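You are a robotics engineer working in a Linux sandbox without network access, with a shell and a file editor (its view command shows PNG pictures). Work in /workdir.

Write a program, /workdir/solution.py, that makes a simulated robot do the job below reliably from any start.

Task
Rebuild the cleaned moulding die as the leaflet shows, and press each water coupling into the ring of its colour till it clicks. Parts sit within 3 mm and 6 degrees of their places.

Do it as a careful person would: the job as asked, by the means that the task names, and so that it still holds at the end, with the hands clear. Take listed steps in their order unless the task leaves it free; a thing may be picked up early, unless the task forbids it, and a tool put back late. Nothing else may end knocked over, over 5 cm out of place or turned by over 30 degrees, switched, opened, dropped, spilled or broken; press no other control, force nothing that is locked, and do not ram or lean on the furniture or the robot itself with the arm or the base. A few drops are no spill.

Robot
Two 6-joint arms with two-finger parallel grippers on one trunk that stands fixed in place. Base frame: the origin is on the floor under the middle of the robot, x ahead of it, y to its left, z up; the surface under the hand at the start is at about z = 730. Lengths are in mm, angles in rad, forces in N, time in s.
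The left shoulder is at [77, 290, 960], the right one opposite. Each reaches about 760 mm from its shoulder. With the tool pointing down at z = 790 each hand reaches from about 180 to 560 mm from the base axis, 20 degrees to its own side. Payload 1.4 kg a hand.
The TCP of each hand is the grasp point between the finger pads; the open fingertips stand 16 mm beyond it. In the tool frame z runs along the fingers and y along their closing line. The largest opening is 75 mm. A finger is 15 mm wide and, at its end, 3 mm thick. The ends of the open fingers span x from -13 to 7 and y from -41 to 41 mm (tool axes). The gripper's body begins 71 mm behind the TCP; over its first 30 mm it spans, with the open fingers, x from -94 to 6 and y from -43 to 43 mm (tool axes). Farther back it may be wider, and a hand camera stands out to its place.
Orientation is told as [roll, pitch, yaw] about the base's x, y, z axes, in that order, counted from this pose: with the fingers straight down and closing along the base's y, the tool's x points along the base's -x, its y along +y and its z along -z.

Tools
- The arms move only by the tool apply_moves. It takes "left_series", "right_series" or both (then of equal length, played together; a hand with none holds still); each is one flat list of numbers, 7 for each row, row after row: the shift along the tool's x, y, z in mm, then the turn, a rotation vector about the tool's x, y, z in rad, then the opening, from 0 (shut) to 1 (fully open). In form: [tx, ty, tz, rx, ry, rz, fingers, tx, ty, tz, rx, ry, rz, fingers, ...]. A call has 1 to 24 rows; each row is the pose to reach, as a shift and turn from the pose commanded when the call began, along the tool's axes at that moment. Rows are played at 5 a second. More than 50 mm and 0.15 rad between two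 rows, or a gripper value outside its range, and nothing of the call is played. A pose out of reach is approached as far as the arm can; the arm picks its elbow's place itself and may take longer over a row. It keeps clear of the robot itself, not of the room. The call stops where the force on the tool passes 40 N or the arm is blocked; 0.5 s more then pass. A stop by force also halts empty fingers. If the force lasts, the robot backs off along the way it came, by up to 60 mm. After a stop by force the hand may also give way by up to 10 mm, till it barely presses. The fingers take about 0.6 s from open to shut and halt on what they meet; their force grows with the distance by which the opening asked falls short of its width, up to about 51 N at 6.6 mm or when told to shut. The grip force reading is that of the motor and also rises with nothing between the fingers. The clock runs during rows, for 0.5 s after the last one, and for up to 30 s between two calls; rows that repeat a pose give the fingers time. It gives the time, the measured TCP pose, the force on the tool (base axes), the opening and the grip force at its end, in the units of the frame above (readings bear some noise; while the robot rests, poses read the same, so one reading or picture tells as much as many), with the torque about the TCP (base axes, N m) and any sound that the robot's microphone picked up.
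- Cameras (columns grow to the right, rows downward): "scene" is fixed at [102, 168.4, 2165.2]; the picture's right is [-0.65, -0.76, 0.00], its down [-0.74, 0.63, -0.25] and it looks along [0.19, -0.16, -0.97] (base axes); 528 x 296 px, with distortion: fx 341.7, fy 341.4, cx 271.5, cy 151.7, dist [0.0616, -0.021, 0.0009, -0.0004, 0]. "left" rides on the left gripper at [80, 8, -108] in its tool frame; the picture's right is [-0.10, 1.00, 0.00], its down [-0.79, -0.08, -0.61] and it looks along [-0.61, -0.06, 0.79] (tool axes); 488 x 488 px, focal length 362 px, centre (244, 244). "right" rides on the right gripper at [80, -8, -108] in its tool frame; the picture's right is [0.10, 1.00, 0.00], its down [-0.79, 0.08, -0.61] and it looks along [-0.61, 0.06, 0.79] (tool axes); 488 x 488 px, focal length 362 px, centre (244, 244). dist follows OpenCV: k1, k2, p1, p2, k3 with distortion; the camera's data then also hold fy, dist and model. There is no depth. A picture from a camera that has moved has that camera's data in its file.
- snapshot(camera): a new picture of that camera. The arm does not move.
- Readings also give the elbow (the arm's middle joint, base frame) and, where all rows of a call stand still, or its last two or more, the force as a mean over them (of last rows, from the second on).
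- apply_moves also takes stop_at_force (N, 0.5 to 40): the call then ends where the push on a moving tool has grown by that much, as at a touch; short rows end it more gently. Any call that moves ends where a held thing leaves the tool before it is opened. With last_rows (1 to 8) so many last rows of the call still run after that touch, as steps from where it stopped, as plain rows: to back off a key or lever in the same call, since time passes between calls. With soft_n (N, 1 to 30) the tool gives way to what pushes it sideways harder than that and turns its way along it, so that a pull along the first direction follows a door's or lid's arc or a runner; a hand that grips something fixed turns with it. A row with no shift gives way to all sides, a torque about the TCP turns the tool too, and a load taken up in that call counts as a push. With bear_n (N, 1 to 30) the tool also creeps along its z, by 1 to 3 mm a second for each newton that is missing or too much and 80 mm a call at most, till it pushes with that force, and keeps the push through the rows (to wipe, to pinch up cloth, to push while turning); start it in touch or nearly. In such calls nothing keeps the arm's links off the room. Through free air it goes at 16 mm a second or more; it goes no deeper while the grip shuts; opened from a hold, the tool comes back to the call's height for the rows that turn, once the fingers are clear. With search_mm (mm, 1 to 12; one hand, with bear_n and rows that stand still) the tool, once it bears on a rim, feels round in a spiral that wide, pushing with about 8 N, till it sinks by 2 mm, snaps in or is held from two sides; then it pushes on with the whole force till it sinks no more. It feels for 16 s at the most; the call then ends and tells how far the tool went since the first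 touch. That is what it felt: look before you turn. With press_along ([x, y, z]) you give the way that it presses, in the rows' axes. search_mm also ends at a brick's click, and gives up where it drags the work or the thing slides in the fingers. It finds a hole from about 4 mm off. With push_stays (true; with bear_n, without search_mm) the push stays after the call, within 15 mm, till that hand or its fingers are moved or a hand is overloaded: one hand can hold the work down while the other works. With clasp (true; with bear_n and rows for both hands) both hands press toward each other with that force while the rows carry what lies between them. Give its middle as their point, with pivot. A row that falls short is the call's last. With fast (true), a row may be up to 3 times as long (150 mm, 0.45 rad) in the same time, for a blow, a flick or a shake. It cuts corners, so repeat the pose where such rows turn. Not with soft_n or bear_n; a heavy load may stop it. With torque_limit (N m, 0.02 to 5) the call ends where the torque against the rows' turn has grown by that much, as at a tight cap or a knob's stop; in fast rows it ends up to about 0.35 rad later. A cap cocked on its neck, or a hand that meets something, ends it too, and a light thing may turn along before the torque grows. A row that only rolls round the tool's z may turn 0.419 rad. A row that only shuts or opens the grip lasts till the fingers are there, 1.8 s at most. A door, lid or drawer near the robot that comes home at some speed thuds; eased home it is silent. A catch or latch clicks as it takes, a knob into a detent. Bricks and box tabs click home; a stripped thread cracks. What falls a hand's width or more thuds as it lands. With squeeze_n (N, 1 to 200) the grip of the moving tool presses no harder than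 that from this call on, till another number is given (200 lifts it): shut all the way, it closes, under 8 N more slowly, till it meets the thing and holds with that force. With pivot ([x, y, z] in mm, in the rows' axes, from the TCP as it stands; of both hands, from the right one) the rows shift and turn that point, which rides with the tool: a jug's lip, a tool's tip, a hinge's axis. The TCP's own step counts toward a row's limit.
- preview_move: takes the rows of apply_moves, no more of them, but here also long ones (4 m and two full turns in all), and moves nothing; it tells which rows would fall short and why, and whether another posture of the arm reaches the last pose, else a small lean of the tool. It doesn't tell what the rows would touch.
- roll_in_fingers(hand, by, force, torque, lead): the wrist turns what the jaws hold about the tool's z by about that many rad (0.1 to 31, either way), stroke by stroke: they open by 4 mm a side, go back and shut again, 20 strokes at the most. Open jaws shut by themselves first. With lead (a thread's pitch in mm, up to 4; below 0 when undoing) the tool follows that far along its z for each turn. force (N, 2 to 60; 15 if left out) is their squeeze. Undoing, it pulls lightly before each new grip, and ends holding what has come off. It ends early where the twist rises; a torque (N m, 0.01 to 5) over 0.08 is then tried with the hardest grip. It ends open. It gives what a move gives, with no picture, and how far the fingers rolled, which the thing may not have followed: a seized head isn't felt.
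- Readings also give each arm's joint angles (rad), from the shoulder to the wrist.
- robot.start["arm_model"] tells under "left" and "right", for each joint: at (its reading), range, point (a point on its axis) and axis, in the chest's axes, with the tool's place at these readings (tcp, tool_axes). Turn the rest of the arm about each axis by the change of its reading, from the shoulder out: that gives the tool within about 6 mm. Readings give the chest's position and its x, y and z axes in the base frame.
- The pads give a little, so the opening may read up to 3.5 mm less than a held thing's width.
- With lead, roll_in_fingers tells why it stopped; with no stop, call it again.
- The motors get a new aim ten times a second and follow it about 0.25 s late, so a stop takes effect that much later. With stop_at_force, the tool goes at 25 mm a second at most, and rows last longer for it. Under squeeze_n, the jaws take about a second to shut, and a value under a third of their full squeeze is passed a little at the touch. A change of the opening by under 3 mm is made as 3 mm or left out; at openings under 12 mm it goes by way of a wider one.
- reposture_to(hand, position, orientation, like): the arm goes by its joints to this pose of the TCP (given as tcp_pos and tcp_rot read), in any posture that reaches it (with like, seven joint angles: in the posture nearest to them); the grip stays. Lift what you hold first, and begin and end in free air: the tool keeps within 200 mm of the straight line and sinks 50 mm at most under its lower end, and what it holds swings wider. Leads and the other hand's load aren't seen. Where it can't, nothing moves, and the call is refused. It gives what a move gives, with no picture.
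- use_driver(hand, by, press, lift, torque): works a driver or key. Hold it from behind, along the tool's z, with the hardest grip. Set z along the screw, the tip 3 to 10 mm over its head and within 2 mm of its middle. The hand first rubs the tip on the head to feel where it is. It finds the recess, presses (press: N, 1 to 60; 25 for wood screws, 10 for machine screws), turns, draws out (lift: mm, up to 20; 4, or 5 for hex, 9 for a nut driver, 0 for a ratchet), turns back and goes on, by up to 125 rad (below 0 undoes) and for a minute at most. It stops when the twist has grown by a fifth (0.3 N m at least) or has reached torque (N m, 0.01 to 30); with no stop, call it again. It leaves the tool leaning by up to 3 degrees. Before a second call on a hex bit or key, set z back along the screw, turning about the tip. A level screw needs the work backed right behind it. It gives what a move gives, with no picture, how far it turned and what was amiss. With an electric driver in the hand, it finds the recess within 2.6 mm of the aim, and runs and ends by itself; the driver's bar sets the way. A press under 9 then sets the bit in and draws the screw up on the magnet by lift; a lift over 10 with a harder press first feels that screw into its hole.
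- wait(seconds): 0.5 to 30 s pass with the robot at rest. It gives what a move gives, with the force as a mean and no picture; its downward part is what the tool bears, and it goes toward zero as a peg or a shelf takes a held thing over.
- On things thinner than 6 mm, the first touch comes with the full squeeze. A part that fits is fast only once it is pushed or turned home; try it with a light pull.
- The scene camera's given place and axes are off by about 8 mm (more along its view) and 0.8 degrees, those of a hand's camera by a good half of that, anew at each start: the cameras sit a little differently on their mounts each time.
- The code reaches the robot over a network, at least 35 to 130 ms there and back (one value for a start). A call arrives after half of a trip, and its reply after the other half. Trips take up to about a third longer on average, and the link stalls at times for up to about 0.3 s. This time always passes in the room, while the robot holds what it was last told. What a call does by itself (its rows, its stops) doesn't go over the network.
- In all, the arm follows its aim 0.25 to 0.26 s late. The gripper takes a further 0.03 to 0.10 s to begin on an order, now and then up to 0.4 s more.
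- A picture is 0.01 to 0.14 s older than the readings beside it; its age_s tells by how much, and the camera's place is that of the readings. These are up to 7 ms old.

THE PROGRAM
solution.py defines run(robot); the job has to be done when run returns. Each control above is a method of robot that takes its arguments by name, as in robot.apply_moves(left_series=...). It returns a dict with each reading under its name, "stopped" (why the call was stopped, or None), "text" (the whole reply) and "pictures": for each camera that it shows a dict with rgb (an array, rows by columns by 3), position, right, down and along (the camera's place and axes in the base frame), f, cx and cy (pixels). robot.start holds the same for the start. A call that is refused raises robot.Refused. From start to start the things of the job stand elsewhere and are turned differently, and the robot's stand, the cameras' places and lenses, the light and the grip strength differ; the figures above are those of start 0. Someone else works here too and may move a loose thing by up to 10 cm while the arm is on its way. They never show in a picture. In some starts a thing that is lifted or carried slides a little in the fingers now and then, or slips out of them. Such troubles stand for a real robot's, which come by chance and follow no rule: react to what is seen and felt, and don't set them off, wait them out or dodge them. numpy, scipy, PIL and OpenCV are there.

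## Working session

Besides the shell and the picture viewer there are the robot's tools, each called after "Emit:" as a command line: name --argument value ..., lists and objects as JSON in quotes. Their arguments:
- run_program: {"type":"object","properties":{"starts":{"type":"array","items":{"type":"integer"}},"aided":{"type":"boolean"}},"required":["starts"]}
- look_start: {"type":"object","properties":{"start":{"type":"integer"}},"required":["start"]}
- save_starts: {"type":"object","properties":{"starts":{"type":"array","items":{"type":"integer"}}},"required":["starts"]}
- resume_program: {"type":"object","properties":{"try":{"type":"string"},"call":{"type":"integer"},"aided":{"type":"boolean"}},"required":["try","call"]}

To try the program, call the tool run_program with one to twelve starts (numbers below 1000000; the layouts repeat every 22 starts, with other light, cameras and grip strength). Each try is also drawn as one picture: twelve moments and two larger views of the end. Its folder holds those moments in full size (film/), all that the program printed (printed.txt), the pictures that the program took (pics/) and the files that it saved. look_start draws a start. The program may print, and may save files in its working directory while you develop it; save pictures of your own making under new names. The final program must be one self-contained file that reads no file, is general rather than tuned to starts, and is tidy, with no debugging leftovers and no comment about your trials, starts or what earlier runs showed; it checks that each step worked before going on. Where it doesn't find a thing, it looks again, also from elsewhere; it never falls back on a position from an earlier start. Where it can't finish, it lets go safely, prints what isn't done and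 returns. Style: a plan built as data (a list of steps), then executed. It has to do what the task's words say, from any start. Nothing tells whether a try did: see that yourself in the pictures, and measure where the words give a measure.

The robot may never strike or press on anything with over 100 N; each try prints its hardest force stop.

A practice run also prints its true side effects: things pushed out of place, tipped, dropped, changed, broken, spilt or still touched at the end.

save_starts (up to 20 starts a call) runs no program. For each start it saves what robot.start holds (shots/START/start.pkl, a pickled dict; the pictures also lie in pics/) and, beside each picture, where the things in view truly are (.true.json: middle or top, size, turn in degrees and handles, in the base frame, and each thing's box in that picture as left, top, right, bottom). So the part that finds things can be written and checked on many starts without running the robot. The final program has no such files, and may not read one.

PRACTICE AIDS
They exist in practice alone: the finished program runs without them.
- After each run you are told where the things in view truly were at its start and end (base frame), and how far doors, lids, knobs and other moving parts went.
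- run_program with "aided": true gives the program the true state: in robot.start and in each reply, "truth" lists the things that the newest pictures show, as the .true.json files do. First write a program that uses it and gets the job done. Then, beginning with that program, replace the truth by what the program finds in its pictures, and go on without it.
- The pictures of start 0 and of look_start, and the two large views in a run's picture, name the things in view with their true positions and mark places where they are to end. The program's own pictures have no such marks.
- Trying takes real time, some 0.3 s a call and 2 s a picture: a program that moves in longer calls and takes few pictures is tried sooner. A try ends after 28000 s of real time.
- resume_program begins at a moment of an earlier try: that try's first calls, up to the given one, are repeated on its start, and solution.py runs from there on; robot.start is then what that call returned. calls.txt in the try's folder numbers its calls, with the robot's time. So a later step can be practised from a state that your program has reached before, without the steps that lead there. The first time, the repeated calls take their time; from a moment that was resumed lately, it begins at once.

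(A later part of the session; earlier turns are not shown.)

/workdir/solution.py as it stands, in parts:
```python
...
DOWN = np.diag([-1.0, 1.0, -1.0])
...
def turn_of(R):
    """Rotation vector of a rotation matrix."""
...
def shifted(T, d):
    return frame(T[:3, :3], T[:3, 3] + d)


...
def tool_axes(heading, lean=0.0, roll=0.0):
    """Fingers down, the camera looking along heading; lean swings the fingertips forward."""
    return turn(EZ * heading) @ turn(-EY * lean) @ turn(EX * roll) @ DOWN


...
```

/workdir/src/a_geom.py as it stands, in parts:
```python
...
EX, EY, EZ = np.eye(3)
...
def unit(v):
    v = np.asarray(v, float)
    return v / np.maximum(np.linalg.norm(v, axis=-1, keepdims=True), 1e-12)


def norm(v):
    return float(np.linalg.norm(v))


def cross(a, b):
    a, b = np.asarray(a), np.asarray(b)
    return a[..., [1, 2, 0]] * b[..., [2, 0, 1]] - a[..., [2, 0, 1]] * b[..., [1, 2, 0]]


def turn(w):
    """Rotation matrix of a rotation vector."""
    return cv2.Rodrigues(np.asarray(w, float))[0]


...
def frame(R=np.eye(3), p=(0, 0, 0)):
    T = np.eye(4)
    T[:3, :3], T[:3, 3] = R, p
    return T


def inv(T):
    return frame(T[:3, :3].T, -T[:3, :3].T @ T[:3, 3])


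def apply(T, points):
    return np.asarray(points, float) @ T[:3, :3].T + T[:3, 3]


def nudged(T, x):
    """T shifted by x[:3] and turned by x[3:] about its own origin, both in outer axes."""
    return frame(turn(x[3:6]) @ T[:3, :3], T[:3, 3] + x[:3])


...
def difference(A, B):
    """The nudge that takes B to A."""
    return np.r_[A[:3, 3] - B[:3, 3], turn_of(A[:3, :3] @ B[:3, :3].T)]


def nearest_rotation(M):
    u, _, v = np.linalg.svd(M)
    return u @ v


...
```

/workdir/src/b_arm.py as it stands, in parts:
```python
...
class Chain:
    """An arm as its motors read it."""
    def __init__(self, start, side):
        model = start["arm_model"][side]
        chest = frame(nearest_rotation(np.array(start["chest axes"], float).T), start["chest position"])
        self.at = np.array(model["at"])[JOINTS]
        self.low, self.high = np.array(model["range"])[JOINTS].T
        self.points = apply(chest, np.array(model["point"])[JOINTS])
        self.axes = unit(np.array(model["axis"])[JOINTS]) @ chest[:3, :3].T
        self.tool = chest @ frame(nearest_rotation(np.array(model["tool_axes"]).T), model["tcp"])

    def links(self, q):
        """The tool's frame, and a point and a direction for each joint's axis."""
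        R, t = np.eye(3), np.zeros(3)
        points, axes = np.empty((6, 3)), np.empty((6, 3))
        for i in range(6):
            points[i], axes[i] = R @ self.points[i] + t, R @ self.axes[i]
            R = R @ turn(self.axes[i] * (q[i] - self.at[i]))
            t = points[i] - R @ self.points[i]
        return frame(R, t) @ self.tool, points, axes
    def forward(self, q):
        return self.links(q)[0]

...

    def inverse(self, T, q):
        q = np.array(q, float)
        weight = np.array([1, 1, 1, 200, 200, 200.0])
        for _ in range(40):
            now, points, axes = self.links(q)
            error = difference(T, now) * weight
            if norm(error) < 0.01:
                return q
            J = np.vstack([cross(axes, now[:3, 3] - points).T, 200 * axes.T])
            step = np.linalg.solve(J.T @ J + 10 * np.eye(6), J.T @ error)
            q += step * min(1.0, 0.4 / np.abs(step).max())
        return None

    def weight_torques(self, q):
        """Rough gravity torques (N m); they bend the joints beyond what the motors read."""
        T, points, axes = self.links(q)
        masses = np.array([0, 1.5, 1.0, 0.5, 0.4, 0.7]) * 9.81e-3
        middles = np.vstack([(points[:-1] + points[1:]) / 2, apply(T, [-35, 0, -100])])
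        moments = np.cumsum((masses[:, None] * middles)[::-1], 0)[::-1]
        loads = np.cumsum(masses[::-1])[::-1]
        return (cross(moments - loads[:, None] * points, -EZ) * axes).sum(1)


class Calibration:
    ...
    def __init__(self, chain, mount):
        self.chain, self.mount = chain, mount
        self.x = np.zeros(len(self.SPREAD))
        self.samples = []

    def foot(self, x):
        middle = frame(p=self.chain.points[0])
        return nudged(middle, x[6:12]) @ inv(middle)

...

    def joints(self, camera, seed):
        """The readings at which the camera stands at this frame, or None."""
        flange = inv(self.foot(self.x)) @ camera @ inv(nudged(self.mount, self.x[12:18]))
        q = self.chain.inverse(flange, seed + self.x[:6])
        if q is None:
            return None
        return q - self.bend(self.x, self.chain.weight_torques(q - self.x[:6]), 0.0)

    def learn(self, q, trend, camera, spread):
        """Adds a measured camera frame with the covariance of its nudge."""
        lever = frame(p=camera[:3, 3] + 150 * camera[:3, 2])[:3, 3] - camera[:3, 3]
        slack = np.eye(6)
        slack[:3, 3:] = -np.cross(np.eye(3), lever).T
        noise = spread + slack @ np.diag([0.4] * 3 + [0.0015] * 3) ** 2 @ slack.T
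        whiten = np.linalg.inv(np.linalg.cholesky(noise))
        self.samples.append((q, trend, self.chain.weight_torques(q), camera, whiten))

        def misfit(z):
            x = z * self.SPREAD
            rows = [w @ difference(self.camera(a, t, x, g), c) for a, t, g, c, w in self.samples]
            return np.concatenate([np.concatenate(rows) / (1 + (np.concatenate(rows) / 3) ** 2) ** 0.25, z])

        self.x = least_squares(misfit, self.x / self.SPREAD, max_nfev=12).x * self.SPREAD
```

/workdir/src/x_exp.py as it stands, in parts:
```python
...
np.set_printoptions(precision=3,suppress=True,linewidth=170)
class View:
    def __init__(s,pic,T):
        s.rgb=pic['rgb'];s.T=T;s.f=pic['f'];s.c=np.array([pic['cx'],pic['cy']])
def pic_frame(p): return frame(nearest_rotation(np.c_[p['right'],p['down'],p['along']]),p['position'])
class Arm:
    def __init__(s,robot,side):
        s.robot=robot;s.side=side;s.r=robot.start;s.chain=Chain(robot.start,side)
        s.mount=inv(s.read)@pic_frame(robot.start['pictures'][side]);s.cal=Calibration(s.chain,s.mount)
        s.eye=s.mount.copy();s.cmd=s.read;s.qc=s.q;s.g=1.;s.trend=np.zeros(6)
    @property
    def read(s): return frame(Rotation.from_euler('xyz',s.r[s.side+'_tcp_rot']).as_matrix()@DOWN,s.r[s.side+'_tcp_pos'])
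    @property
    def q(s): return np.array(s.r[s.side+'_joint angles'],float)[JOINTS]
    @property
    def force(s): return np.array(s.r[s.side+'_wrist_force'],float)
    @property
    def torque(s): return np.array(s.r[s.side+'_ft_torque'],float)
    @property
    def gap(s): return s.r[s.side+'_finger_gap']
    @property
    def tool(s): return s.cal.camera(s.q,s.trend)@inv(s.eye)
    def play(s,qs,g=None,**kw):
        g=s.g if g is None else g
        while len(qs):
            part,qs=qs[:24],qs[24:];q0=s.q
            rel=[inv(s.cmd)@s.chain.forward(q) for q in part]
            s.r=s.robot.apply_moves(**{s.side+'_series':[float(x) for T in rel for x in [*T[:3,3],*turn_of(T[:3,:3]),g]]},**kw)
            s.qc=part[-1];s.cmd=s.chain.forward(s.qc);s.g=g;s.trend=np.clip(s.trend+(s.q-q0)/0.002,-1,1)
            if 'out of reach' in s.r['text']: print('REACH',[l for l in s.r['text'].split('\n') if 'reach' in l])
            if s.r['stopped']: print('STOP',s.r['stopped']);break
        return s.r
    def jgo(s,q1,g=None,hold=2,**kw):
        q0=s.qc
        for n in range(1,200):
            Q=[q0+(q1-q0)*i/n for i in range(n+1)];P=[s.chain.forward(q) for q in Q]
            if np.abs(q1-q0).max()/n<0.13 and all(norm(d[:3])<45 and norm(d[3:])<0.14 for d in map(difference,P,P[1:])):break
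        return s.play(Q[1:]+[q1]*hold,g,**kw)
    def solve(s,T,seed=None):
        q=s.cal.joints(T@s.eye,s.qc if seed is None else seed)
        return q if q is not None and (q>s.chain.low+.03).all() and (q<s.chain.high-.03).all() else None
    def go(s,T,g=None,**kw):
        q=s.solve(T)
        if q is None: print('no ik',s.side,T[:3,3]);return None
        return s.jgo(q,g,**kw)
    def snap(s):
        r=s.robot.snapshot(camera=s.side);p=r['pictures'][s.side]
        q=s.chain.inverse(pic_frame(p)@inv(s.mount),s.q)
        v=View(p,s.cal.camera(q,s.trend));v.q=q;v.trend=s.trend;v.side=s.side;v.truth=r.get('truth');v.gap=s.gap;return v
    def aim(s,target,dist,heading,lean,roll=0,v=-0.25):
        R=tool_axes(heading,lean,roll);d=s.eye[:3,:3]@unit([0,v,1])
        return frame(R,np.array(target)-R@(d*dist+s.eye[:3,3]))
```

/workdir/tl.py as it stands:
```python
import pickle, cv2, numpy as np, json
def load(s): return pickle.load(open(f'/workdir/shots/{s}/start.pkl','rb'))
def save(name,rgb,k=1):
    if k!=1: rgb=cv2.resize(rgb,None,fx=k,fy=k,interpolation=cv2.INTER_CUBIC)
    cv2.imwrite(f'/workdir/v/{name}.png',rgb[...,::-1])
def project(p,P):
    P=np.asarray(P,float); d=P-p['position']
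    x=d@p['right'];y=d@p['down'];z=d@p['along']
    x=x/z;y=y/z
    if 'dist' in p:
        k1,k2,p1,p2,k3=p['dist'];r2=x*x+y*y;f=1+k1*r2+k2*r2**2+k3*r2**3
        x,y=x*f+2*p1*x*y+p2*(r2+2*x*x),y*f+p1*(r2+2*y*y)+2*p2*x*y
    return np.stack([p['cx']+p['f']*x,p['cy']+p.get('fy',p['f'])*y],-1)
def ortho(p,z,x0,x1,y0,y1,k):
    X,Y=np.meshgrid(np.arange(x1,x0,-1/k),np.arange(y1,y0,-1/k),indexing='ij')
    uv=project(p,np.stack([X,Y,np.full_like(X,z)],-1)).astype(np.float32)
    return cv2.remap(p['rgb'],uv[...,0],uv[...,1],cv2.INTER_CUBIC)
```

View /workdir/v/o.png

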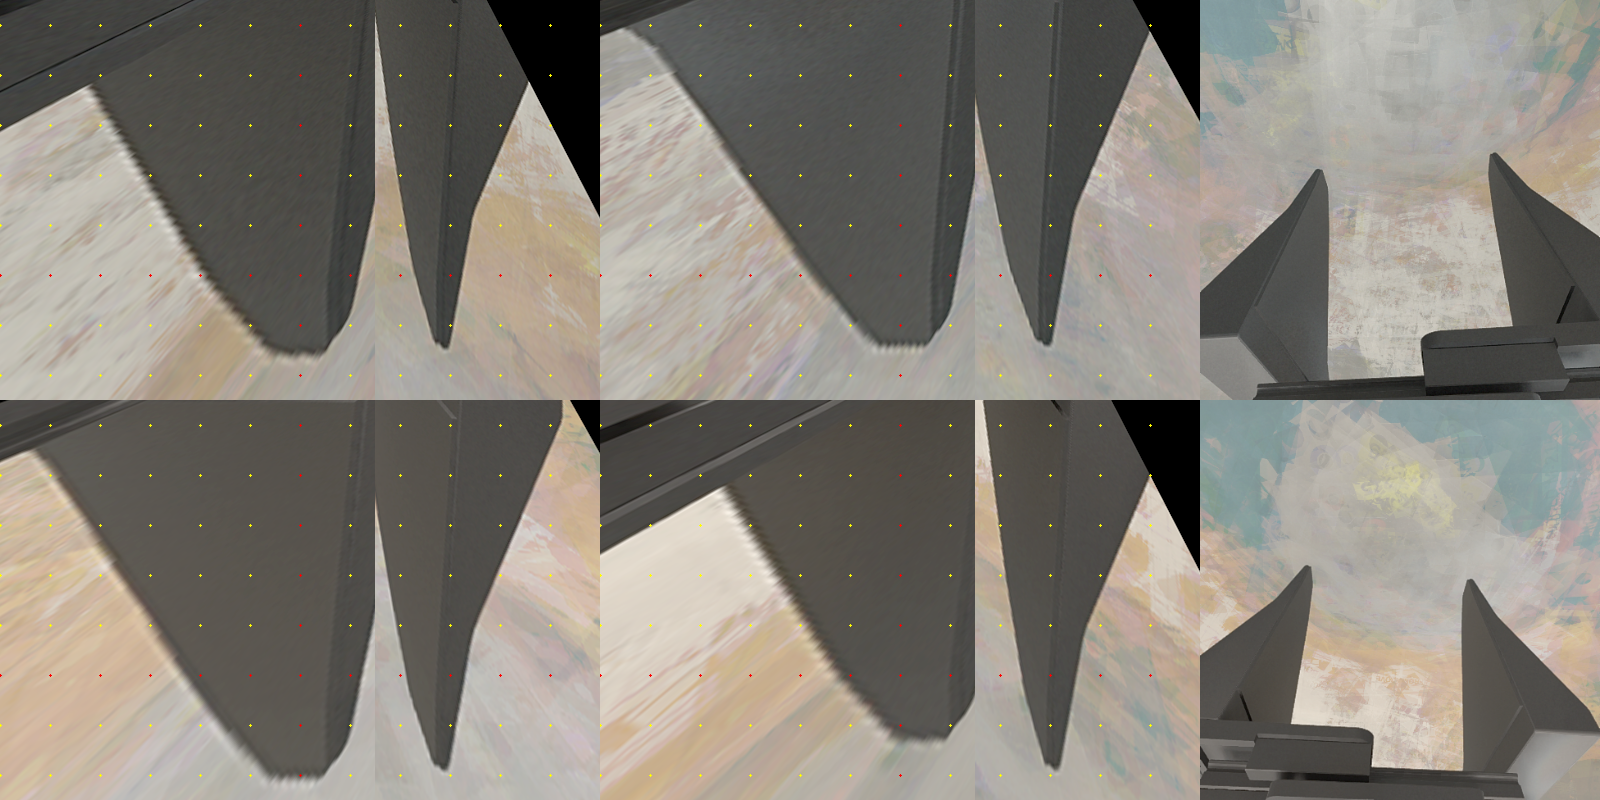

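```bash
cd /workdir; cat > src/c_board.py <<'E'

# ------------------------------------------------------- the die and its board
# The world frame is the die's: origin in the middle of its top, x towards the rings, z up.

BENCH_HEIGHT = 730.0
MAT, TABLE = -35.0, -43.0
RINGS = [("blue", 58, 60), ("red", 58, 20), ("red", 58, -20), ("blue", 58, -60)]
LABEL = (-61, -54)


def rectangle(x, y, z, length, width, pitch=5.0):
    points, tangents = [], []
    for along, across, a, b in ((EX, EY, length, width), (EY, EX, width, length)):
        n = max(3, int(a / pitch))
        t = ((np.arange(n) + 0.5) / n - 0.5) * (a - 2)
        for sign in (-1, 1):
            points.append([x, y, z] + t[:, None] * along + sign * b / 2 * across)
            tangents.append(np.tile(along, (n, 1)))
    return np.vstack(points), np.vstack(tangents)


def circle(x, y, z, r, n=16):
    a = np.arange(n) * 2 * np.pi / n
    return np.c_[x + r * np.cos(a), y + r * np.sin(a), z + 0 * a], np.c_[-np.sin(a), np.cos(a), 0 * a]


def joined(outlines):
    return tuple(np.concatenate(column) for column in zip(*outlines))


def die_outline(filled=()):
    """The edges on the die's top, but for those of the places that are filled."""
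    marks = [((0, y), rectangle(0, y, 0, 45, 45)) for y in (-60, 0, 60)]
    marks += [((0, y), rectangle(0, y, 0, 33, 19, 4)) for y in (-108, 108)]
    marks += [((x, y), circle(x, y, 0, 9.3 if x < 0 < y else 7.2)) for x in (-56, 56) for y in (-108, 108)]
    marks += [((-54, 0), circle(-54, 0, 0, 6.3))]
    free = [edge for at, edge in marks if all(norm(np.subtract(at, f[:2])) > 8 for f in filled)]
    rings = [circle(x + 0.2, y, 0, 11.25, 20) for _, x, y in RINGS]
    return joined([rectangle(0, 0, 0, 160, 260), rectangle(*LABEL, 0, 18, 48)] + rings + free)

E
cat > src/d_view.py <<'E'

# ----------------------------------------------------------------- pictures

def picture_frame(picture):
    axes = np.c_[picture["right"], picture["down"], picture["along"]]
    return frame(nearest_rotation(axes), picture["position"])


def sample(image, pixels):
    pixels = np.asarray(pixels, np.float32)
    flat = pixels.reshape(-1, 2)
    count = len(flat)
    grid = np.concatenate([flat, np.zeros((-count % 512 or 512, 2), np.float32)]).reshape(-1, 512, 2)
    values = cv2.remap(image, grid, None, cv2.INTER_LINEAR)
    return values.reshape((-1,) + image.shape[2:])[:count].reshape(pixels.shape[:-1] + image.shape[2:])


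class View:
    """A hand camera's picture with the camera's frame in the world."""

    def __init__(self, picture, camera):
        self.rgb = np.ascontiguousarray(picture["rgb"], np.uint8)
        self.f, self.centre = picture["f"], np.array([picture["cx"], picture["cy"]], float)
        self.camera = camera
        self.smooth = cv2.GaussianBlur(self.rgb.astype(np.float32), (0, 0), 0.8)
        self.tones = 40 * np.log(self.smooth + 25)
        self.free = np.zeros(self.rgb.shape[:2], np.float32)
        self.free[3:-3, 3:-3] = 1

    @property
    def eye(self):
        return self.camera[:3, 3]

    def project(self, points, camera=None):
        camera = self.camera if camera is None else camera
        local = (points - camera[:3, 3]) @ camera[:3, :3]
        return self.centre + self.f * local[..., :2] / np.maximum(local[..., 2:], 1.0)

    def rays(self, pixels):
        flat = (np.asarray(pixels, float) - self.centre) / self.f
        return unit(np.concatenate([flat, np.ones_like(flat[..., :1])], -1)) @ self.camera[:3, :3].T

    def ground(self, pixels, z):
        rays = self.rays(pixels)
        return self.eye + rays * ((z - self.eye[2]) / np.minimum(rays[..., 2], -1e-3))[..., None]

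    def sees(self, points):
        return sample(self.free, self.project(points)) > 0.99

    def normals(self, points, tangents):
        pixels = self.project(points)
        along = unit(self.project(points + 0.1 * tangents) - pixels)
        return pixels, np.c_[along[:, 1], -along[:, 0]]

    def edges(self, pixels, normals, reach, least=1.0):
        """For each pixel, the offset along its normal to the likeliest edge, and its strength."""
        steps = np.arange(-reach - 1, reach + 1.01, 0.5)
        line = pixels[:, None] + normals[:, None] * steps[:, None]
        side = (normals[:, ::-1] * [-1, 1])[:, None]
        profile = sum(sample(self.tones, line + k * side) for k in (-1.2, 0, 1.2)) / 3
        slope = np.linalg.norm(profile[:, 2:] - profile[:, :-2], axis=-1)
        before, here, after = slope[:, :-2], slope[:, 1:-1], slope[:, 2:]
        peaks = (here >= before) & (here > after) & (here > least)
        merit = peaks * np.sqrt(np.minimum(here, 12)) * np.exp(-0.5 * (steps[2:-2] / (0.8 * reach)) ** 2)
        pick = np.arange(len(pixels)), merit.argmax(1)
        a, b, c = before[pick], here[pick], after[pick]
        offsets = steps[2:-2][pick[1]] + 0.25 * (a - c) / np.minimum(a - 2 * b + c, -1e-6)
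        return np.where(peaks[pick], offsets, 0.0), b * peaks[pick]

    def slopes(self, points, normals, pivot):
        """How far pixels move along their normals when the points are nudged about a pivot."""
        R = self.camera[:3, :3]
        local = (points - self.eye) @ R
        depth = local[:, 2:]
        pull = np.c_[normals, -(normals * local[:, :2]).sum(1, keepdims=True) / depth] * self.f / depth
        pull = pull @ R.T
        return np.c_[pull, cross(points - pivot, pull)]


def robust_step(J, offsets, scale, stiffness, drift, noise=0.5):
    """The nudge that explains the offsets, outliers aside, against a prior; and its information."""
    x = np.zeros(J.shape[1])
    for _ in range(6):
        weights = 1 / (1 + ((offsets - J @ x) / scale) ** 2) ** 2 / noise ** 2
        information = (J.T * weights) @ J + stiffness
        x = np.linalg.solve(information, (J.T * weights) @ offsets - stiffness @ drift)
    return x, information


def align_camera(view, outline, reaches, spread=(15.0, 0.08), hidden=None):
    """Moves the view's camera till the outline lies on edges: (points matched, share, covariance)."""
    points, tangents = outline
    first = view.camera
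    stiffness = np.diag(np.repeat(spread, 3) ** -2.0)
    for reach in reaches:
        seen = view.sees(points)
        if hidden is not None:
            seen &= ~hidden(view.eye, points)
        if seen.sum() < 20:
            return 0, 0.0, None
        pixels, normals = view.normals(points[seen], tangents[seen])
        offsets, strength = view.edges(pixels, normals, reach, 1.5)
        J = -view.slopes(points[seen], normals, view.eye)
        found = strength > 0
        x, information = robust_step(J[found], offsets[found], reach / 2.5, stiffness, difference(view.camera, first))
        view.camera = nudged(view.camera, x)
    matched = found & (np.abs(offsets - J @ x) < 0.6)
    return int(matched.sum()), float(matched.mean()), np.linalg.inv(information)


def colour_spots(view):
    hue, saturation, value = np.moveaxis(cv2.cvtColor(view.smooth / 255, cv2.COLOR_RGB2HSV), -1, 0)
    masks = {"blue": (hue > 205) & (hue < 255) & (saturation > 0.3),
             "red": ((hue < 16) | (hue > 340)) & (saturation > 0.42),
             "yellow": (hue > 44) & (hue < 80) & (saturation > 0.38)}
    spots = []
    for colour, mask in masks.items():
        count, _, stats, middles = cv2.connectedComponentsWithStats((mask & (value > 0.22)).astype(np.uint8))
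        spots += [(colour, middles[i]) for i in range(1, count) if 30 < stats[i, 4] < 9000]
    return spots


def find_die(view):
    """Corrects a camera frame whose height and tilt are roughly right; gives the covariance, or None."""
    marks = RINGS + [("yellow", *LABEL)]
    wanted = np.array([complex(x, y) for _, x, y in marks])
    spots = colour_spots(view)
    places = np.array([complex(*view.ground(pixel, 0.0)[:2]) for _, pixel in spots])
    alike = [[i for i, spot in enumerate(spots) if spot[0] == mark[0]] for mark in marks]
    guesses = {}
    for a, b in ((0, 1), (1, 2), (2, 3), (0, 2), (1, 3)):
        for i, j in ((i, j) for i in alike[a] for j in alike[b] if i != j):
            ratio = (places[j] - places[i]) / (wanted[b] - wanted[a])
            if not 0.6 < abs(ratio) < 1.6:
                continue
            pairs = []
            for k, options in enumerate(alike):
                misses = np.abs(places[options] - places[i] - ratio * (wanted[k] - wanted[a]))
                if options and misses.min() < (45 if k == 4 else 11):
                    pairs.append((k, options[misses.argmin()]))
            if len(pairs) >= 3:
                guesses[tuple(pairs)] = np.angle(ratio), places[i] - ratio * wanted[a]
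    first, best = view.camera, (0, None, view.camera)
    for pairs, (angle, origin) in sorted(guesses.items(), key=lambda g: -len(g[0]))[:6]:
        rough = inv(frame(turn(EZ * angle), [origin.real, origin.imag, 0])) @ first
        points = np.array([[*marks[k][1:], 0.0] for k, _ in pairs])
        pixels = np.array([spots[i][1] for _, i in pairs])
        x = least_squares(lambda x: np.r_[(view.project(points, nudged(rough, x)) - pixels).ravel() / 2,
                                          x / [80, 80, 15, 0.1, 0.1, 0.3]],
                          np.zeros(6), loss="soft_l1", x_scale=[1, 1, 1, 0.004, 0.004, 0.004]).x
        view.camera = nudged(rough, x)
        count, share, covariance = align_camera(view, die_outline(), (14, 10, 7, 5, 3, 2, 2))
        if share > 0.5 and count > max(best[0], 150):
            best = count, covariance, view.camera
    view.camera = best[2]
    return best[1]

E
python3 - <<'E'
s=open('/workdir/src/b_arm.py').read()
s=s.replace("""        self.chain, self.mount = chain, mount
""","""        self.chain, self.mount = chain, mount
        self.base = frame(p=[0, 0, MAT + MAT - TABLE * 0 - BENCH_HEIGHT])
""").replace("[0, 0, MAT + MAT - TABLE * 0 - BENCH_HEIGHT]","[0, 0, TABLE - BENCH_HEIGHT]").replace("return nudged(middle, x[6:12]) @ inv(middle)","return self.base @ nudged(middle, x[6:12]) @ inv(middle)")
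s=s.replace("lever = frame(p=camera[:3, 3] + 150 * camera[:3, 2])[:3, 3] - camera[:3, 3]","lever = 150 * camera[:3, 2]")
open('/workdir/src/b_arm.py','w').write(s)
s=open('/workdir/src/x_exp.py').read()
a=s.index('class View');b=s.index('class Arm')
s=s[:a]+"pic_frame=picture_frame\n"+s[b:]
s=s.replace("s.eye=s.mount.copy();","").replace("    @property\n    def read(s)","    @property\n    def eye(s): return nudged(s.mount,s.cal.x[12:18])\n    @property\n    def read(s)")
open('/workdir/src/x_exp.py','w').write(s)
E
cat > dv.py <<'E'
import glob as _g
for _f in sorted(_g.glob('/workdir/src/[a-w]_*.py')): exec(compile(open(_f).read(),_f,'exec'))
import pickle,tl,time,sys
from tl import save
np.set_printoptions(precision=3,suppress=True,linewidth=170)
def proj(T,P,f=361.6): d=apply(inv(T),P);return 244+f*d[...,:2]/d[...,2:]
def plane(rgb,T,o,u,v,ur,vr,k,grid=10,gam=1):
    U,V=np.meshgrid(np.arange(ur[0],ur[1],1/k),np.arange(vr[0],vr[1],1/k))
    uv=proj(T,np.asarray(o)+U[...,None]*u+V[...,None]*v).astype(np.float32)
    im=cv2.remap(rgb,uv[...,0],uv[...,1],cv2.INTER_CUBIC);im=(255*(im/255.)**gam).astype(np.uint8)
    if grid:
      for a in range(int(np.ceil(ur[0]/grid))*grid,int(ur[1]),grid):
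        for b in range(int(np.ceil(vr[0]/grid))*grid,int(vr[1]),grid):
            cv2.circle(im,(int(round((a-ur[0])*k)),int(round((b-vr[0])*k))),1,(255,0,0) if a==0 or b==0 else (255,255,0),-1)
    return im
def tile(ims,n):
    ims=list(ims);ims+=[ims[0]*0]*(-len(ims)%n);return np.vstack([np.hstack(ims[i:i+n]) for i in range(0,len(ims),n)])
E
python3 - <<'E'
exec(open('dv.py').read())
log=pickle.load(open('runs/004_start0/log.pkl','rb'));t=time.time();out=[]
for i,l in enumerate(log):
    p=l[3]['pictures'][l[1]];v=View(p,frame(p=[0,0,-773])@picture_frame(p));v.free[400:]=0
    c=find_die(v);out.append(None if c is None else align_camera(v,die_outline(),(2,))[0])
print(out,time.time()-t)
out=[]
for s in range(20):
    p=tl.load(s)['pictures']['left'];v=View(p,frame(p=[0,0,-773])@picture_frame(p));c=find_die(v);out.append(c is not None)
print(out)
E
```

```text
[443, 463, 405, 339, 343, 358, 462, 415, 443, 397, 372, 443, 361, 422, 423, 340, 436, 323, 447, 411, 360, 439, 379, 427, None, 453, None, None, 416, 467, 418, None, 455, 408, 436, 441, 359, 465, 457, 379, 352, None, 435, 422] 2.1732876300811768
[False, False, True, True, False, True, True, True, False, True, True, True, False, True, False, False, False, False, True, True]
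```

```bash
cd /workdir; python3 - <<'E'
s=open('/workdir/src/b_arm.py').read()
a=s.index("    def inverse(self, T, q):");b=s.index("    def weight_torques")
s=s[:a]+'''    def inverse(self, T):
        """Joint readings for a tool frame (elbow up), or None out of reach."""
        wrist = apply(T, self.wrist) - self.shoulder
        azimuth = np.arctan2(wrist[1], wrist[0])
        M = turn(-EZ * azimuth) @ T[:3, :3] @ DOWN
        pitch, swing = np.arctan2(M[0, 2], M[2, 2]), -np.arcsin(np.clip(M[1, 2], -1, 1))
        out = np.hypot(wrist[0], wrist[1]) - self.offset + self.drop * np.sin(pitch)
        up = wrist[2] + self.drop * np.cos(pitch)
        bend = (out ** 2 + up ** 2 - self.upper ** 2 - self.fore ** 2) / (2 * self.upper * self.fore)
        if abs(bend) > 0.9999:
            return None
        bend = np.arccos(bend)
        lift = np.arctan2(out, up) - np.arctan2(self.fore * np.sin(bend), self.upper + self.fore * np.cos(bend))
        elbow = bend + self.crook
        return np.array([-self.sign * azimuth, lift, elbow, pitch + np.pi - lift - elbow,
                         np.pi / 2 + self.sign * swing, self.sign * np.arctan2(M[1, 0], M[1, 1])])

    def margin(self, q):
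        """How far (rad) the posture is from the nearest end of a joint or a stretched elbow."""
        return min((q - self.low).min(), (self.high - q).min(), q[2] - self.crook - 0.2)

'''+s[b:]
s=s.replace('''model["tcp"])
''','''model["tcp"])
        tool, points, axes = self.links([0, 0, np.pi / 2, np.pi / 2, np.pi / 2, 0])
        self.sign = -np.sign(axes[0, 2])
        self.shoulder = np.r_[points[0, :2], points[1, 2]]
        self.offset, self.upper = points[1, 0] - points[0, 0], points[2, 2] - points[1, 2]
        forearm = points[3] - points[2]
        self.fore, self.crook = norm(forearm), np.arctan2(forearm[2], forearm[0])
        self.drop = points[3, 2] - points[4, 2]
        self.wrist = apply(inv(tool), points[3] - self.drop * EZ)
''',1)
s=s.replace("def joints(self, camera, seed):","def joints(self, camera):").replace("self.chain.inverse(flange, seed + self.x[:6])","self.chain.inverse(flange)")
open('/workdir/src/b_arm.py','w').write(s)
s=open('/workdir/src/x_exp.py').read()
s=s.replace("s.cal.joints(T@s.eye,s.qc if seed is None else seed)","s.cal.joints(T@s.eye)").replace("(q>s.chain.low+.03).all() and (q<s.chain.high-.03).all()","s.chain.margin(q)>.04").replace("@inv(s.mount),s.q)","@inv(s.mount))")
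s=s.replace("v=View(p,s.cal.camera(q,s.trend));","v=View(p,s.cal.camera(q,s.trend));v.free[400:]=0;")
s=s.replace("""            if 'out of reach' in s.r['text']: print('REACH',[l for l in s.r['text'].split('\\n') if 'reach' in l])
""","""            if 'out of reach' in s.r['text']:
                print('REACH',[l[55:] for l in s.r['text'].split('\\n') if 'reach' in l]);s.sync();return None
""")
s+='''    def sync(s):
        T=s.read;t=s.r['time']
        s.r=s.robot.reposture_to(hand=s.side,position=[float(x) for x in T[:3,3]],orientation=[float(x) for x in s.r[s.side+'_tcp_rot']],like=s.r[s.side+'_joint angles'])
        s.cmd=T;s.qc=s.chain.inverse(T);print('sync',s.r['time']-t,difference(s.read,T))
    def view_pose(s,target,dist,off,lean,roll=0,v=-.2,low=95):
        foot=apply(s.cal.foot(s.cal.x),s.chain.shoulder);d=np.array(target)-foot;rad=np.arctan2(d[1],d[0])
        opts=[(abs(a)+abs(b)*1.5+abs(c)/100,a,b,c) for a in (0,.3,-.3,.6,-.6,.9,-.9) for b in (0,.1,-.1,.2,-.2,.3,.45) for c in (0,-30,30,-60)]
        for _,a,b,c in sorted(opts):
            T=s.aim(target,dist+c,rad+off+a,lean+b,roll,v);q=s.solve(T)
            if q is None or T[2,3]<low or T[0,3]>120+.3*T[2,3]: continue
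            P=apply(s.chain.forward(q),[[0,0,0],[90,0,-115]])
            if (np.hypot(*(P-s.chain.shoulder)[:,:2].T)<[170,130]).any() or P[:,0].min()<150: continue
            return T
'''
open('/workdir/src/x_exp.py','w').write(s)
E
python3 - <<'E'
exec(open('dv.py').read())
for side in ('left','right'):
    c=Chain(tl.load(3),side);print(c.wrist,c.upper,c.fore,c.crook,c.drop,c.offset)
    for i in range(3):
        q=np.random.uniform([-1,-.5,.8,-1,.8,-1.5],[1,1,2.2,1,2.3,1.5]);print((c.inverse(c.forward(q))-q)*1000)
E
cat > survey_run.py <<'E'
def run(robot):
    t0=time.time();arms=[Arm(robot,'left'),Arm(robot,'right')];views=[];truth={}
    def keep(a,v,tag):
        v.tag=tag;views.append(v)
        for t in v.truth or []: truth[t['name']+str([round(x/4) for x in t['centre']])]=t
    base=None
    for a,sg in zip(arms,(1,-1)):
        a.cal.base=frame(p=[-428,-20,-773]) if base is None else base
        for i,(t,d,o,e,r) in enumerate([([0,0,0],360,.3,.25,0),([0,0,0],290,1.2,.1,.25),([0,20,0],270,.6,.55,0),([0,0,0],280,-.9,.1,-.3),([20,0,0],260,-.5,.5,.3),([0,30,0],260,.2,-.15,0),([20,0,0],270,1.0,.3,-.35)]):
            T=a.view_pose(np.array(t)*[1,sg,1],d,o*sg,e,r*sg,-.28)
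            if T is None: print('nopose',i);continue
            a.go(T,hold=3);v=a.snap();c0=v.camera;cov=find_die(v);keep(a,v,'die');v.cov=cov;v.fit=v.camera
            if cov is None: print('nodie',a.side,i);continue
            if base is None:
                d=v.camera@inv(c0);g=v.ground([244,150],0);y=turn_of(d[:3,:3])[2];base=frame(turn(EZ*y),g*[1,1,0])@frame(p=-apply(inv(d),g)*[1,1,0])@a.cal.base;a.cal.base=base
            a.cal.learn(v.q,v.trend,v.camera,cov)
        print(a.side,a.cal.x[:18].round(2))
        for t,o in ([((140,110),.5),((140,270),-.5),((140,430),.4),((10,450),-.6),((-130,430),-.3),((10,300),.7),((-130,250),.0),((10,170),-.5)] if sg>0 else [((150,80),.5),((150,230),-.5),((150,380),.4),((30,400),-.6),((-90,380),-.3),((30,280),.7),((-90,230),0),((30,170),-.5)]):
            T=a.view_pose([t[0],t[1]*sg,MAT],330,o*sg,0.0)
            if T is None: print('nopose',t);continue
            a.go(T,hold=3);keep(a,a.snap(),'survey')
        a.jgo(a.chain.inverse(frame(tool_axes(0.3*sg),[300,400*sg,930])))
    if 'PROBE' in globals(): probe(robot,arms)
    A={a.side:a for a in arms}
    pickle.dump(dict(views=[dict(rgb=v.rgb,camera=A[v.side].cal.camera(v.q,v.trend),q=v.q,trend=v.trend,side=v.side,tag=v.tag,cov=getattr(v,'cov',None),fit=getattr(v,'fit',None)) for v in views],truth=list(truth.values()),cal={a.side:(a.cal.base,a.cal.x,a.mount) for a in arms},start={k:v for k,v in robot.start.items()}),open('survey.pkl','wb'))
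    print('t',time.time()-t0)
E
cat > probe.py <<'E'
PROBE=1
def probe(robot,arms):
    L,R=arms
    for z in (760,800,850,900,950):
      for h,y in ((0,100),(0,420),(-1.5,100)):
        T=frame(tool_axes(h),[300,y,z]);rows=[inv(L.cmd)@shifted(T,[-10*i,0,0]) for i in range(24)]
        r=robot.preview_move(left_series=[float(x) for T in rows for x in [*T[:3,3],*turn_of(T[:3,:3]),1]])
        print(z,h,y,r['text'][:230].replace('\n',' | '))
    L.sync();L.sync()
E
cat src/[a-w]_*.py src/x_exp.py survey_run.py probe.py > solution.py
```

```text
[ -43.965    0.028 -166.361] 263.9715566907573 252.16809869608798 0.24020437108993642 73.94557240015638 19.98122233270511
[-0.393  0.348 -0.338  0.084  0.057  0.059]
[-0.376  0.33  -0.37   0.117  0.096  0.032]
[-0.419  0.264 -0.255  0.085  0.066 -0.039]
[ -43.972    0.009 -166.337] 264.027439898339 252.21728727428666 0.24019092991372576 73.97727714557118 20.024984299735117
[ 0.472  0.077 -0.254  0.133  0.099  0.008]
[ 0.429 -0.079 -0.216  0.4    0.074 -0.234]
[ 0.522  0.273 -0.467  0.194  0.161  0.017]
```

Emit:
run_program --starts '[0]' --aided true

```text
start 0: the program ran to its end; ended at 100 s after 79 calls; force stops 0; side effects: none; picture: runs/006_start0/film.png
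truly, at the start (base frame, mm): copper insert middle [328.0, 180.0, 753.0], turned -90.0 degrees; short core pin middle [446.0, 126.0, 754.0], turned 155.0 degrees; tall core pin middle [486.0, 362.0, 761.0], turned 138.0 degrees; steel insert middle [387.0, 381.0, 753.0], turned 103.0 degrees; tall core pin middle [523.0, 176.0, 761.0], turned -25.0 degrees; brass insert middle [541.0, 267.0, 753.0], turned 38.0 degrees; tall core pin middle [522.0, 208.0, 761.0], turned 151.0 degrees; thick guide pillar middle [507.0, -189.0, 774.0], turned -173.0 degrees; guide pillar middle [546.0, -145.0, 774.0], turned -105.0 degrees; guide pillar middle [576.0, -227.0, 766.0], turned -102.0 degrees; guide pillar middle [550.0, -429.0, 774.0], turned 8.0 degrees; lock block middle [323.0, -320.0, 753.0], turned -90.0 degrees; lock block middle [323.0, -380.0, 753.0], turned -90.0 degrees; sprue bush middle [323.0, -245.0, 754.0], turned -90.0 degrees; blue water coupling middle [576.0, -279.0, 739.0], turned -47.0 degrees; red water coupling middle [532.0, -275.0, 747.0], turned 126.0 degrees
truly, at the end (base frame, mm): copper insert middle [328.0, 180.0, 753.0], turned -90.0 degrees; short core pin middle [446.0, 126.0, 754.0], turned 155.0 degrees; steel insert middle [387.0, 381.0, 753.0], turned 103.0 degrees; short core pin middle [229.0, 133.0, 746.0], turned 171.0 degrees; tall core pin middle [523.0, 176.0, 761.0], turned -25.0 degrees; brass insert middle [541.0, 267.0, 753.0], turned 38.0 degrees; tall core pin middle [522.0, 208.0, 761.0], turned 151.0 degrees; thick guide pillar middle [507.0, -189.0, 774.0], turned -173.0 degrees; guide pillar middle [546.0, -145.0, 774.0], turned -105.0 degrees; guide pillar middle [576.0, -227.0, 766.0], turned -102.0 degrees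; guide pillar middle [550.0, -429.0, 774.0], turned 8.0 degrees; lock block middle [323.0, -320.0, 753.0], turned -90.0 degrees; lock block middle [323.0, -380.0, 753.0], turned -90.0 degrees; sprue bush middle [323.0, -245.0, 754.0], turned -90.0 degrees; blue water coupling middle [576.0, -279.0, 739.0], turned -47.0 degrees; red water coupling middle [532.0, -275.0, 747.0], turned 126.0 degrees
s now the measured one
760 0 100 left hand would fall short: row 14, 15, 16, 17, 18, 19, 20, 21, 22, 23, 24 (row 14: the arm would meet the robot's body; short by 4.0 mm and 0.0 rad; no clear posture reaches the last pose from here)
760 0 420 left hand would fall short: row 14, 15, 16, 17, 18, 19, 20, 21, 22, 23, 24 (row 14: the arm would meet the robot's body; short by 4.0 mm and 0.0 rad; no clear posture reaches the last pose from here)
760 -1.5 100 left hand would fall short: row 9, 10, 11, 12, 13, 14, 15, 16, 17, 18, 19, 20, 21, 22, 23, 24 (row 9: the arm would meet the robot's body; short by 11.0 mm and 0.0 rad; no clear posture reaches the last pose from here)
800 0 100 left hand would fall short: row 14, 15, 16, 17, 18, 19, 20, 21, 22, 23, 24 (row 14: the arm would meet the robot's body; short by 4.0 mm and 0.0 rad; no clear posture reaches the last pose from here)
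800 0 420 left hand would fall short: row 14, 15, 16, 17, 18, 19, 20, 21, 22, 23, 24 (row 14: the arm would meet the robot's body; short by 4.0 mm and 0.0 rad; no clear posture reaches the last pose from here)
800 -1.5 100 left hand would fall short: row 9, 10, 11, 12, 13, 14, 15, 16, 17, 18, 19, 20, 21, 22, 23, 24 (row 9: the arm would meet the robot's body; short by 9.0 mm and 0.0 rad; no clear posture reaches the last pose from here)
850 0 100 left hand would fall short: row 14, 15, 16, 17, 18, 19, 20, 21, 22, 23, 24 (row 14: the arm would meet the robot's body; short by 4.0 mm and 0.0 rad; no clear posture reaches the last pose from here)
850 0 420 left hand would fall short: row 15, 16, 17, 18, 19, 20, 21, 22, 23, 24 (row 15: the arm would meet the robot's body; short by 13.0 mm and 0.0 rad; no clear posture reaches the last pose from here)
850 -1.5 100 left hand would fall short: row 11, 12, 13, 14, 15, 16, 17, 18, 19, 20, 21, 22, 23, 24 (row 11: the arm would meet the robot's body; short by 11.0 mm and 0.0 rad; no clear posture reaches the last pose from here)
900 0 100 every row is in reach
900 0 420 left hand would fall short: row 21, 22, 23, 24 (row 21: the arm would meet the robot's body; short by 5.0 mm and 0.0 rad; no clear posture reaches the last pose from here; it does with the tool turned by [-0.524, 0.0, 0.0] rad abo
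900 -1.5 100 every row is in reach
950 0 100 every row is in reach
950 0 420 every row is in reach
950 -1.5 100 every row is in reach
sync 52.3 [-1.1   -0.3   -0.3   -0.001  0.002 -0.   ]
sync 0.7000000000000028 [0.  0.1 0.  0.  0.  0. ]
t 73.41316819190979
```

```bash
cd /workdir; grep -v "fall short\|in reach" runs/006_start0/printed.txt | cut -c1-330;  tail -4 runs/006_start0/calls.txt; python3 - <<'E'
exec(open('dv.py').read())
d=pickle.load(open('runs/006_start0/survey.pkl','rb'));V=d['views'];print(len(V))
save('o',tile([cv2.resize(v['rgb'][::-1,::-1],(244,244),interpolation=cv2.INTER_AREA) for v in V],6))
E
```

```text
left [ -0.01   0.    -0.     0.03   0.01  -0.05 -10.75 -23.39  -3.21   0.01  -0.01   0.03  -6.65  -3.66   6.8   -0.    -0.     0.  ]
right [  0.01   0.05  -0.03   0.21   0.02  -0.05  28.21 -17.42 -11.48   0.05   0.01   0.02  -7.16   4.57   2.22  -0.02  -0.    -0.  ]
STOP stopped in row 4 (right hand): the arm was blocked; the commanded pose is now the measured one
sync 52.3 [-1.1   -0.3   -0.3   -0.001  0.002 -0.   ]
sync 0.7000000000000028 [0.  0.1 0.  0.  0.  0. ]
t 73.41316819190979
76 98.6 s preview_move
77 98.7 s preview_move
78 99.5 s reposture_to
79 100.2 s reposture_to
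30
```

View /workdir/v/o.png

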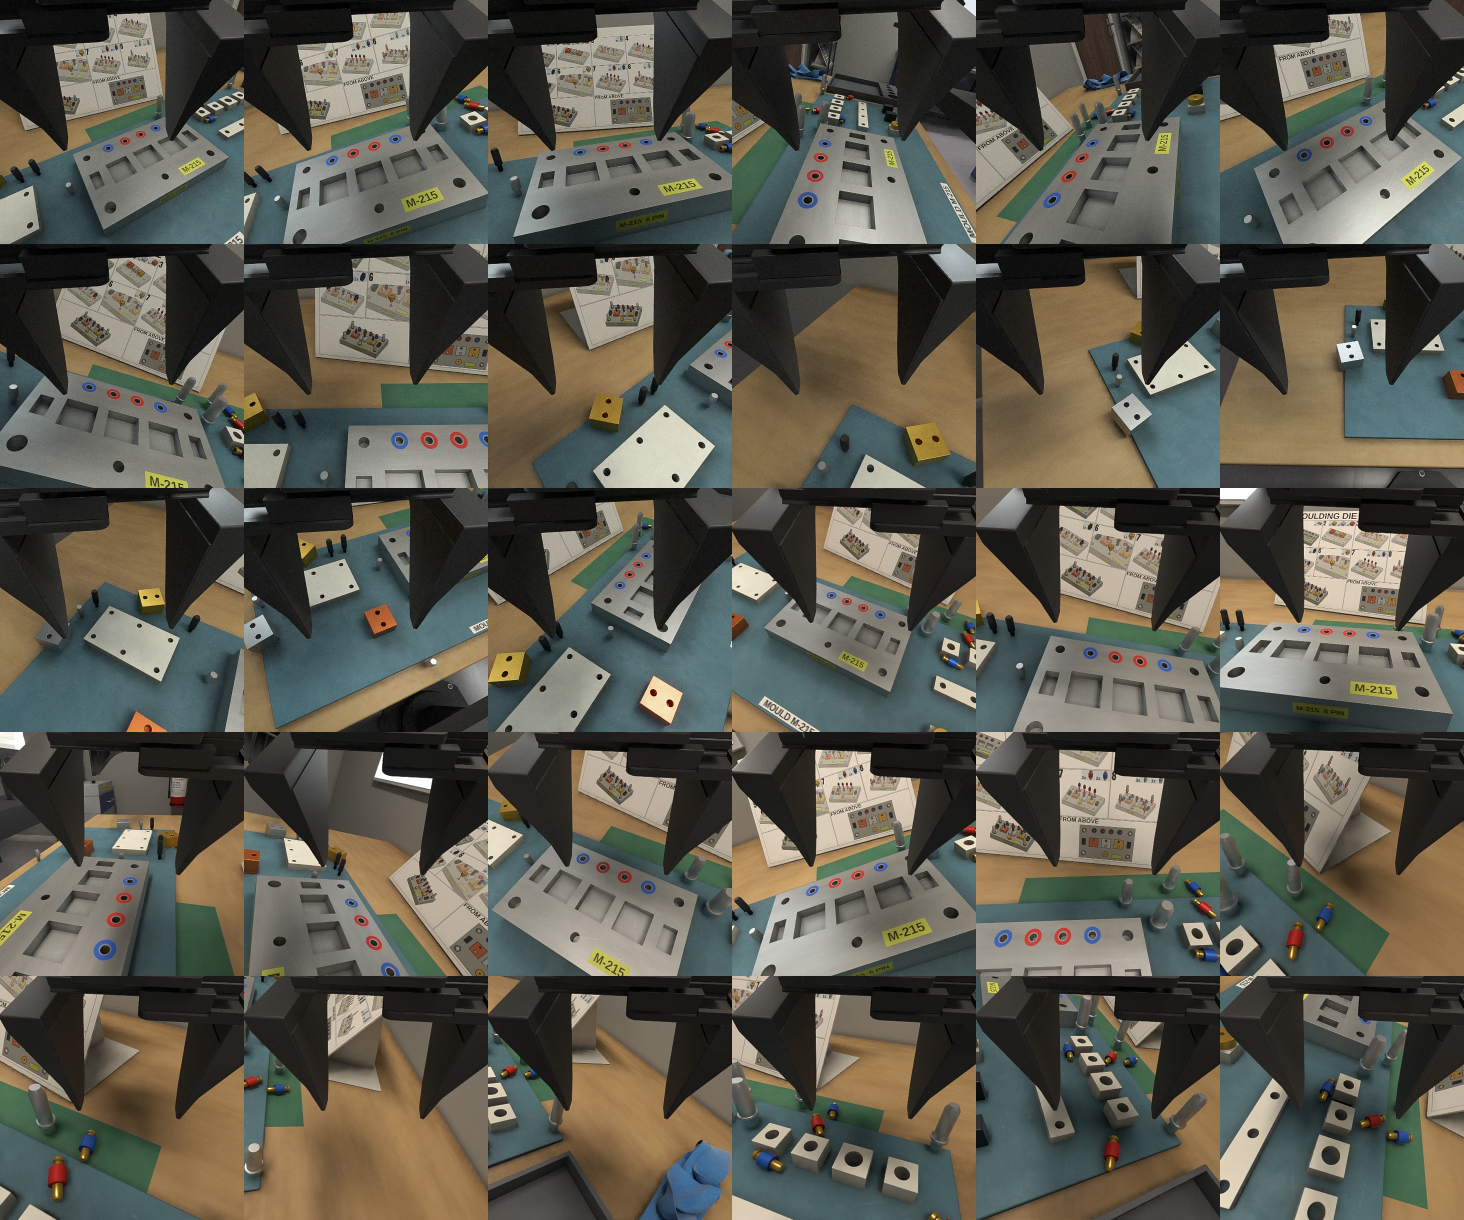

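```bash
cd /workdir; cat runs/006_start0/calls.txt | sed -n 30,62p | tr '\n' ';'; python3 - <<'E'
exec(open('dv.py').read())
d=pickle.load(open('runs/006_start0/survey.pkl','rb'));V=d['views']
for i,v in enumerate(V):
    if v['tag']=='die' or i>20: print(i,v['q'],v['camera'][:3,3].round(),difference(v['fit'],v['camera'])*[1,1,1,200,200,200] if v['fit'] is not None else '')
E
```

```text
30 44.4 s snapshot;31 47.2 s apply_moves;32 50.8 s apply_moves;33 50.9 s snapshot;34 53.6 s apply_moves;35 53.6 s snapshot;36 57.4 s apply_moves;37 57.5 s snapshot;38 62.2 s apply_moves;39 62.3 s snapshot;40 66.2 s apply_moves;41 66.2 s snapshot;42 69.7 s apply_moves;43 69.8 s snapshot;44 73.2 s apply_moves;45 73.2 s snapshot;46 76.8 s apply_moves;47 76.9 s snapshot;48 79.9 s apply_moves;49 80.0 s snapshot;50 81.3 s apply_moves;51 81.4 s snapshot;52 84.4 s apply_moves;53 84.5 s snapshot;54 86.7 s apply_moves;55 86.7 s snapshot;56 89.8 s apply_moves;57 89.8 s snapshot;58 92.4 s apply_moves;59 92.5 s snapshot;60 94.7 s apply_moves;61 94.8 s snapshot;62 97.4 s apply_moves;0 [0.719 0.259 1.533 1.127 1.653 0.369] [-187.  138.  284.] [-0.203 -0.033 -0.162 -0.127 -0.053  0.07 ]
1 [0.949 0.833 0.849 1.398 1.92  0.861] [-180.  -18.  226.] [ 0.035  0.039  0.074  0.026 -0.033 -0.078]
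2 [0.932 0.279 1.911 0.536 1.938 0.796] [-218.   54.  160.] [ 0.209 -0.061 -0.131  0.084  0.028 -0.283]
3 [ 0.42   0.881  0.884  1.338  1.065 -0.922] [ 39. 208. 186.] [-0.21  -0.09  -0.118  0.046 -0.042  0.288]
4 [ 0.742  0.265  2.015  0.263  1.612 -0.35 ] [-106.  165.  153.] [-0.043  0.132  0.24  -0.028  0.093  0.094]
5 [0.675 0.813 0.923 1.314 1.568 0.229] [-95.  91. 238.] [-0.151  0.114 -0.024  0.009 -0.118 -0.149]
6 [0.705 0.312 1.845 0.505 1.599 0.984] [-164.   43.  189.] [ 0.07   0.237  0.075 -0.065  0.08  -0.007]
15 [0.708 0.222 1.573 1.125 1.657 0.366] [-184. -108.  298.] [-0.381  0.451 -0.168 -0.313 -0.252 -0.098]
16 [0.853 0.891 0.69  1.311 1.86  0.857] [-121.   65.  235.] [ 0.675  0.013 -0.107  0.072 -0.98  -0.499]
17 [0.908 0.114 2.094 0.372 2.003 0.84 ] [-213.  -29.  161.] [-0.498 -5.44  -5.744  1.098  4.607  3.48 ]
18 [ 0.417  0.892  0.818  1.171  1.133 -1.261] [ 114. -162.  170.] [-1.014 -7.964 -5.627 -3.79   1.642 -1.307]
19 [ 0.712  0.049  2.193  0.114  1.656 -0.381] [-112. -150.  166.] [ 21.798  -1.683   7.907   7.391 -10.532   4.549]
20 [0.602 0.721 1.028 1.216 1.577 0.243] [-77. -74. 250.] [ 0.019  1.598  6.688 -0.952 -2.896  0.237]
21 [0.651 0.079 2.114 0.318 1.641 0.968] [-174.  -37.  187.] [-0.303 -1.478 -0.115  0.358  3.005  4.192]
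22 [0.441 0.76  0.899 1.185 1.653 0.598] [-29. -75. 246.] 
23 [ 0.063  0.915  0.626  1.004  1.612 -0.484] [  95. -320.  218.] 
24 [ 0.008  0.989  0.683  0.942  1.608 -0.292] [  86. -322.  167.] 
25 [-0.225  0.822  0.921  0.843  1.516 -1.381] [ 120. -507.  199.] 
26 [-0.466  0.553  1.473  0.559  1.401 -1.23 ] [  -9. -566.  159.] 
27 [-0.096  0.391  1.861  0.399  1.53  -0.273] [ -65. -342.  133.] 
28 [-0.259  0.248  2.159  0.3    1.542 -1.288] [ -81. -464.  130.] 
29 [ 0.066  0.284  2.12   0.266  1.59  -1.59 ] [  16. -371.  148.] 
```

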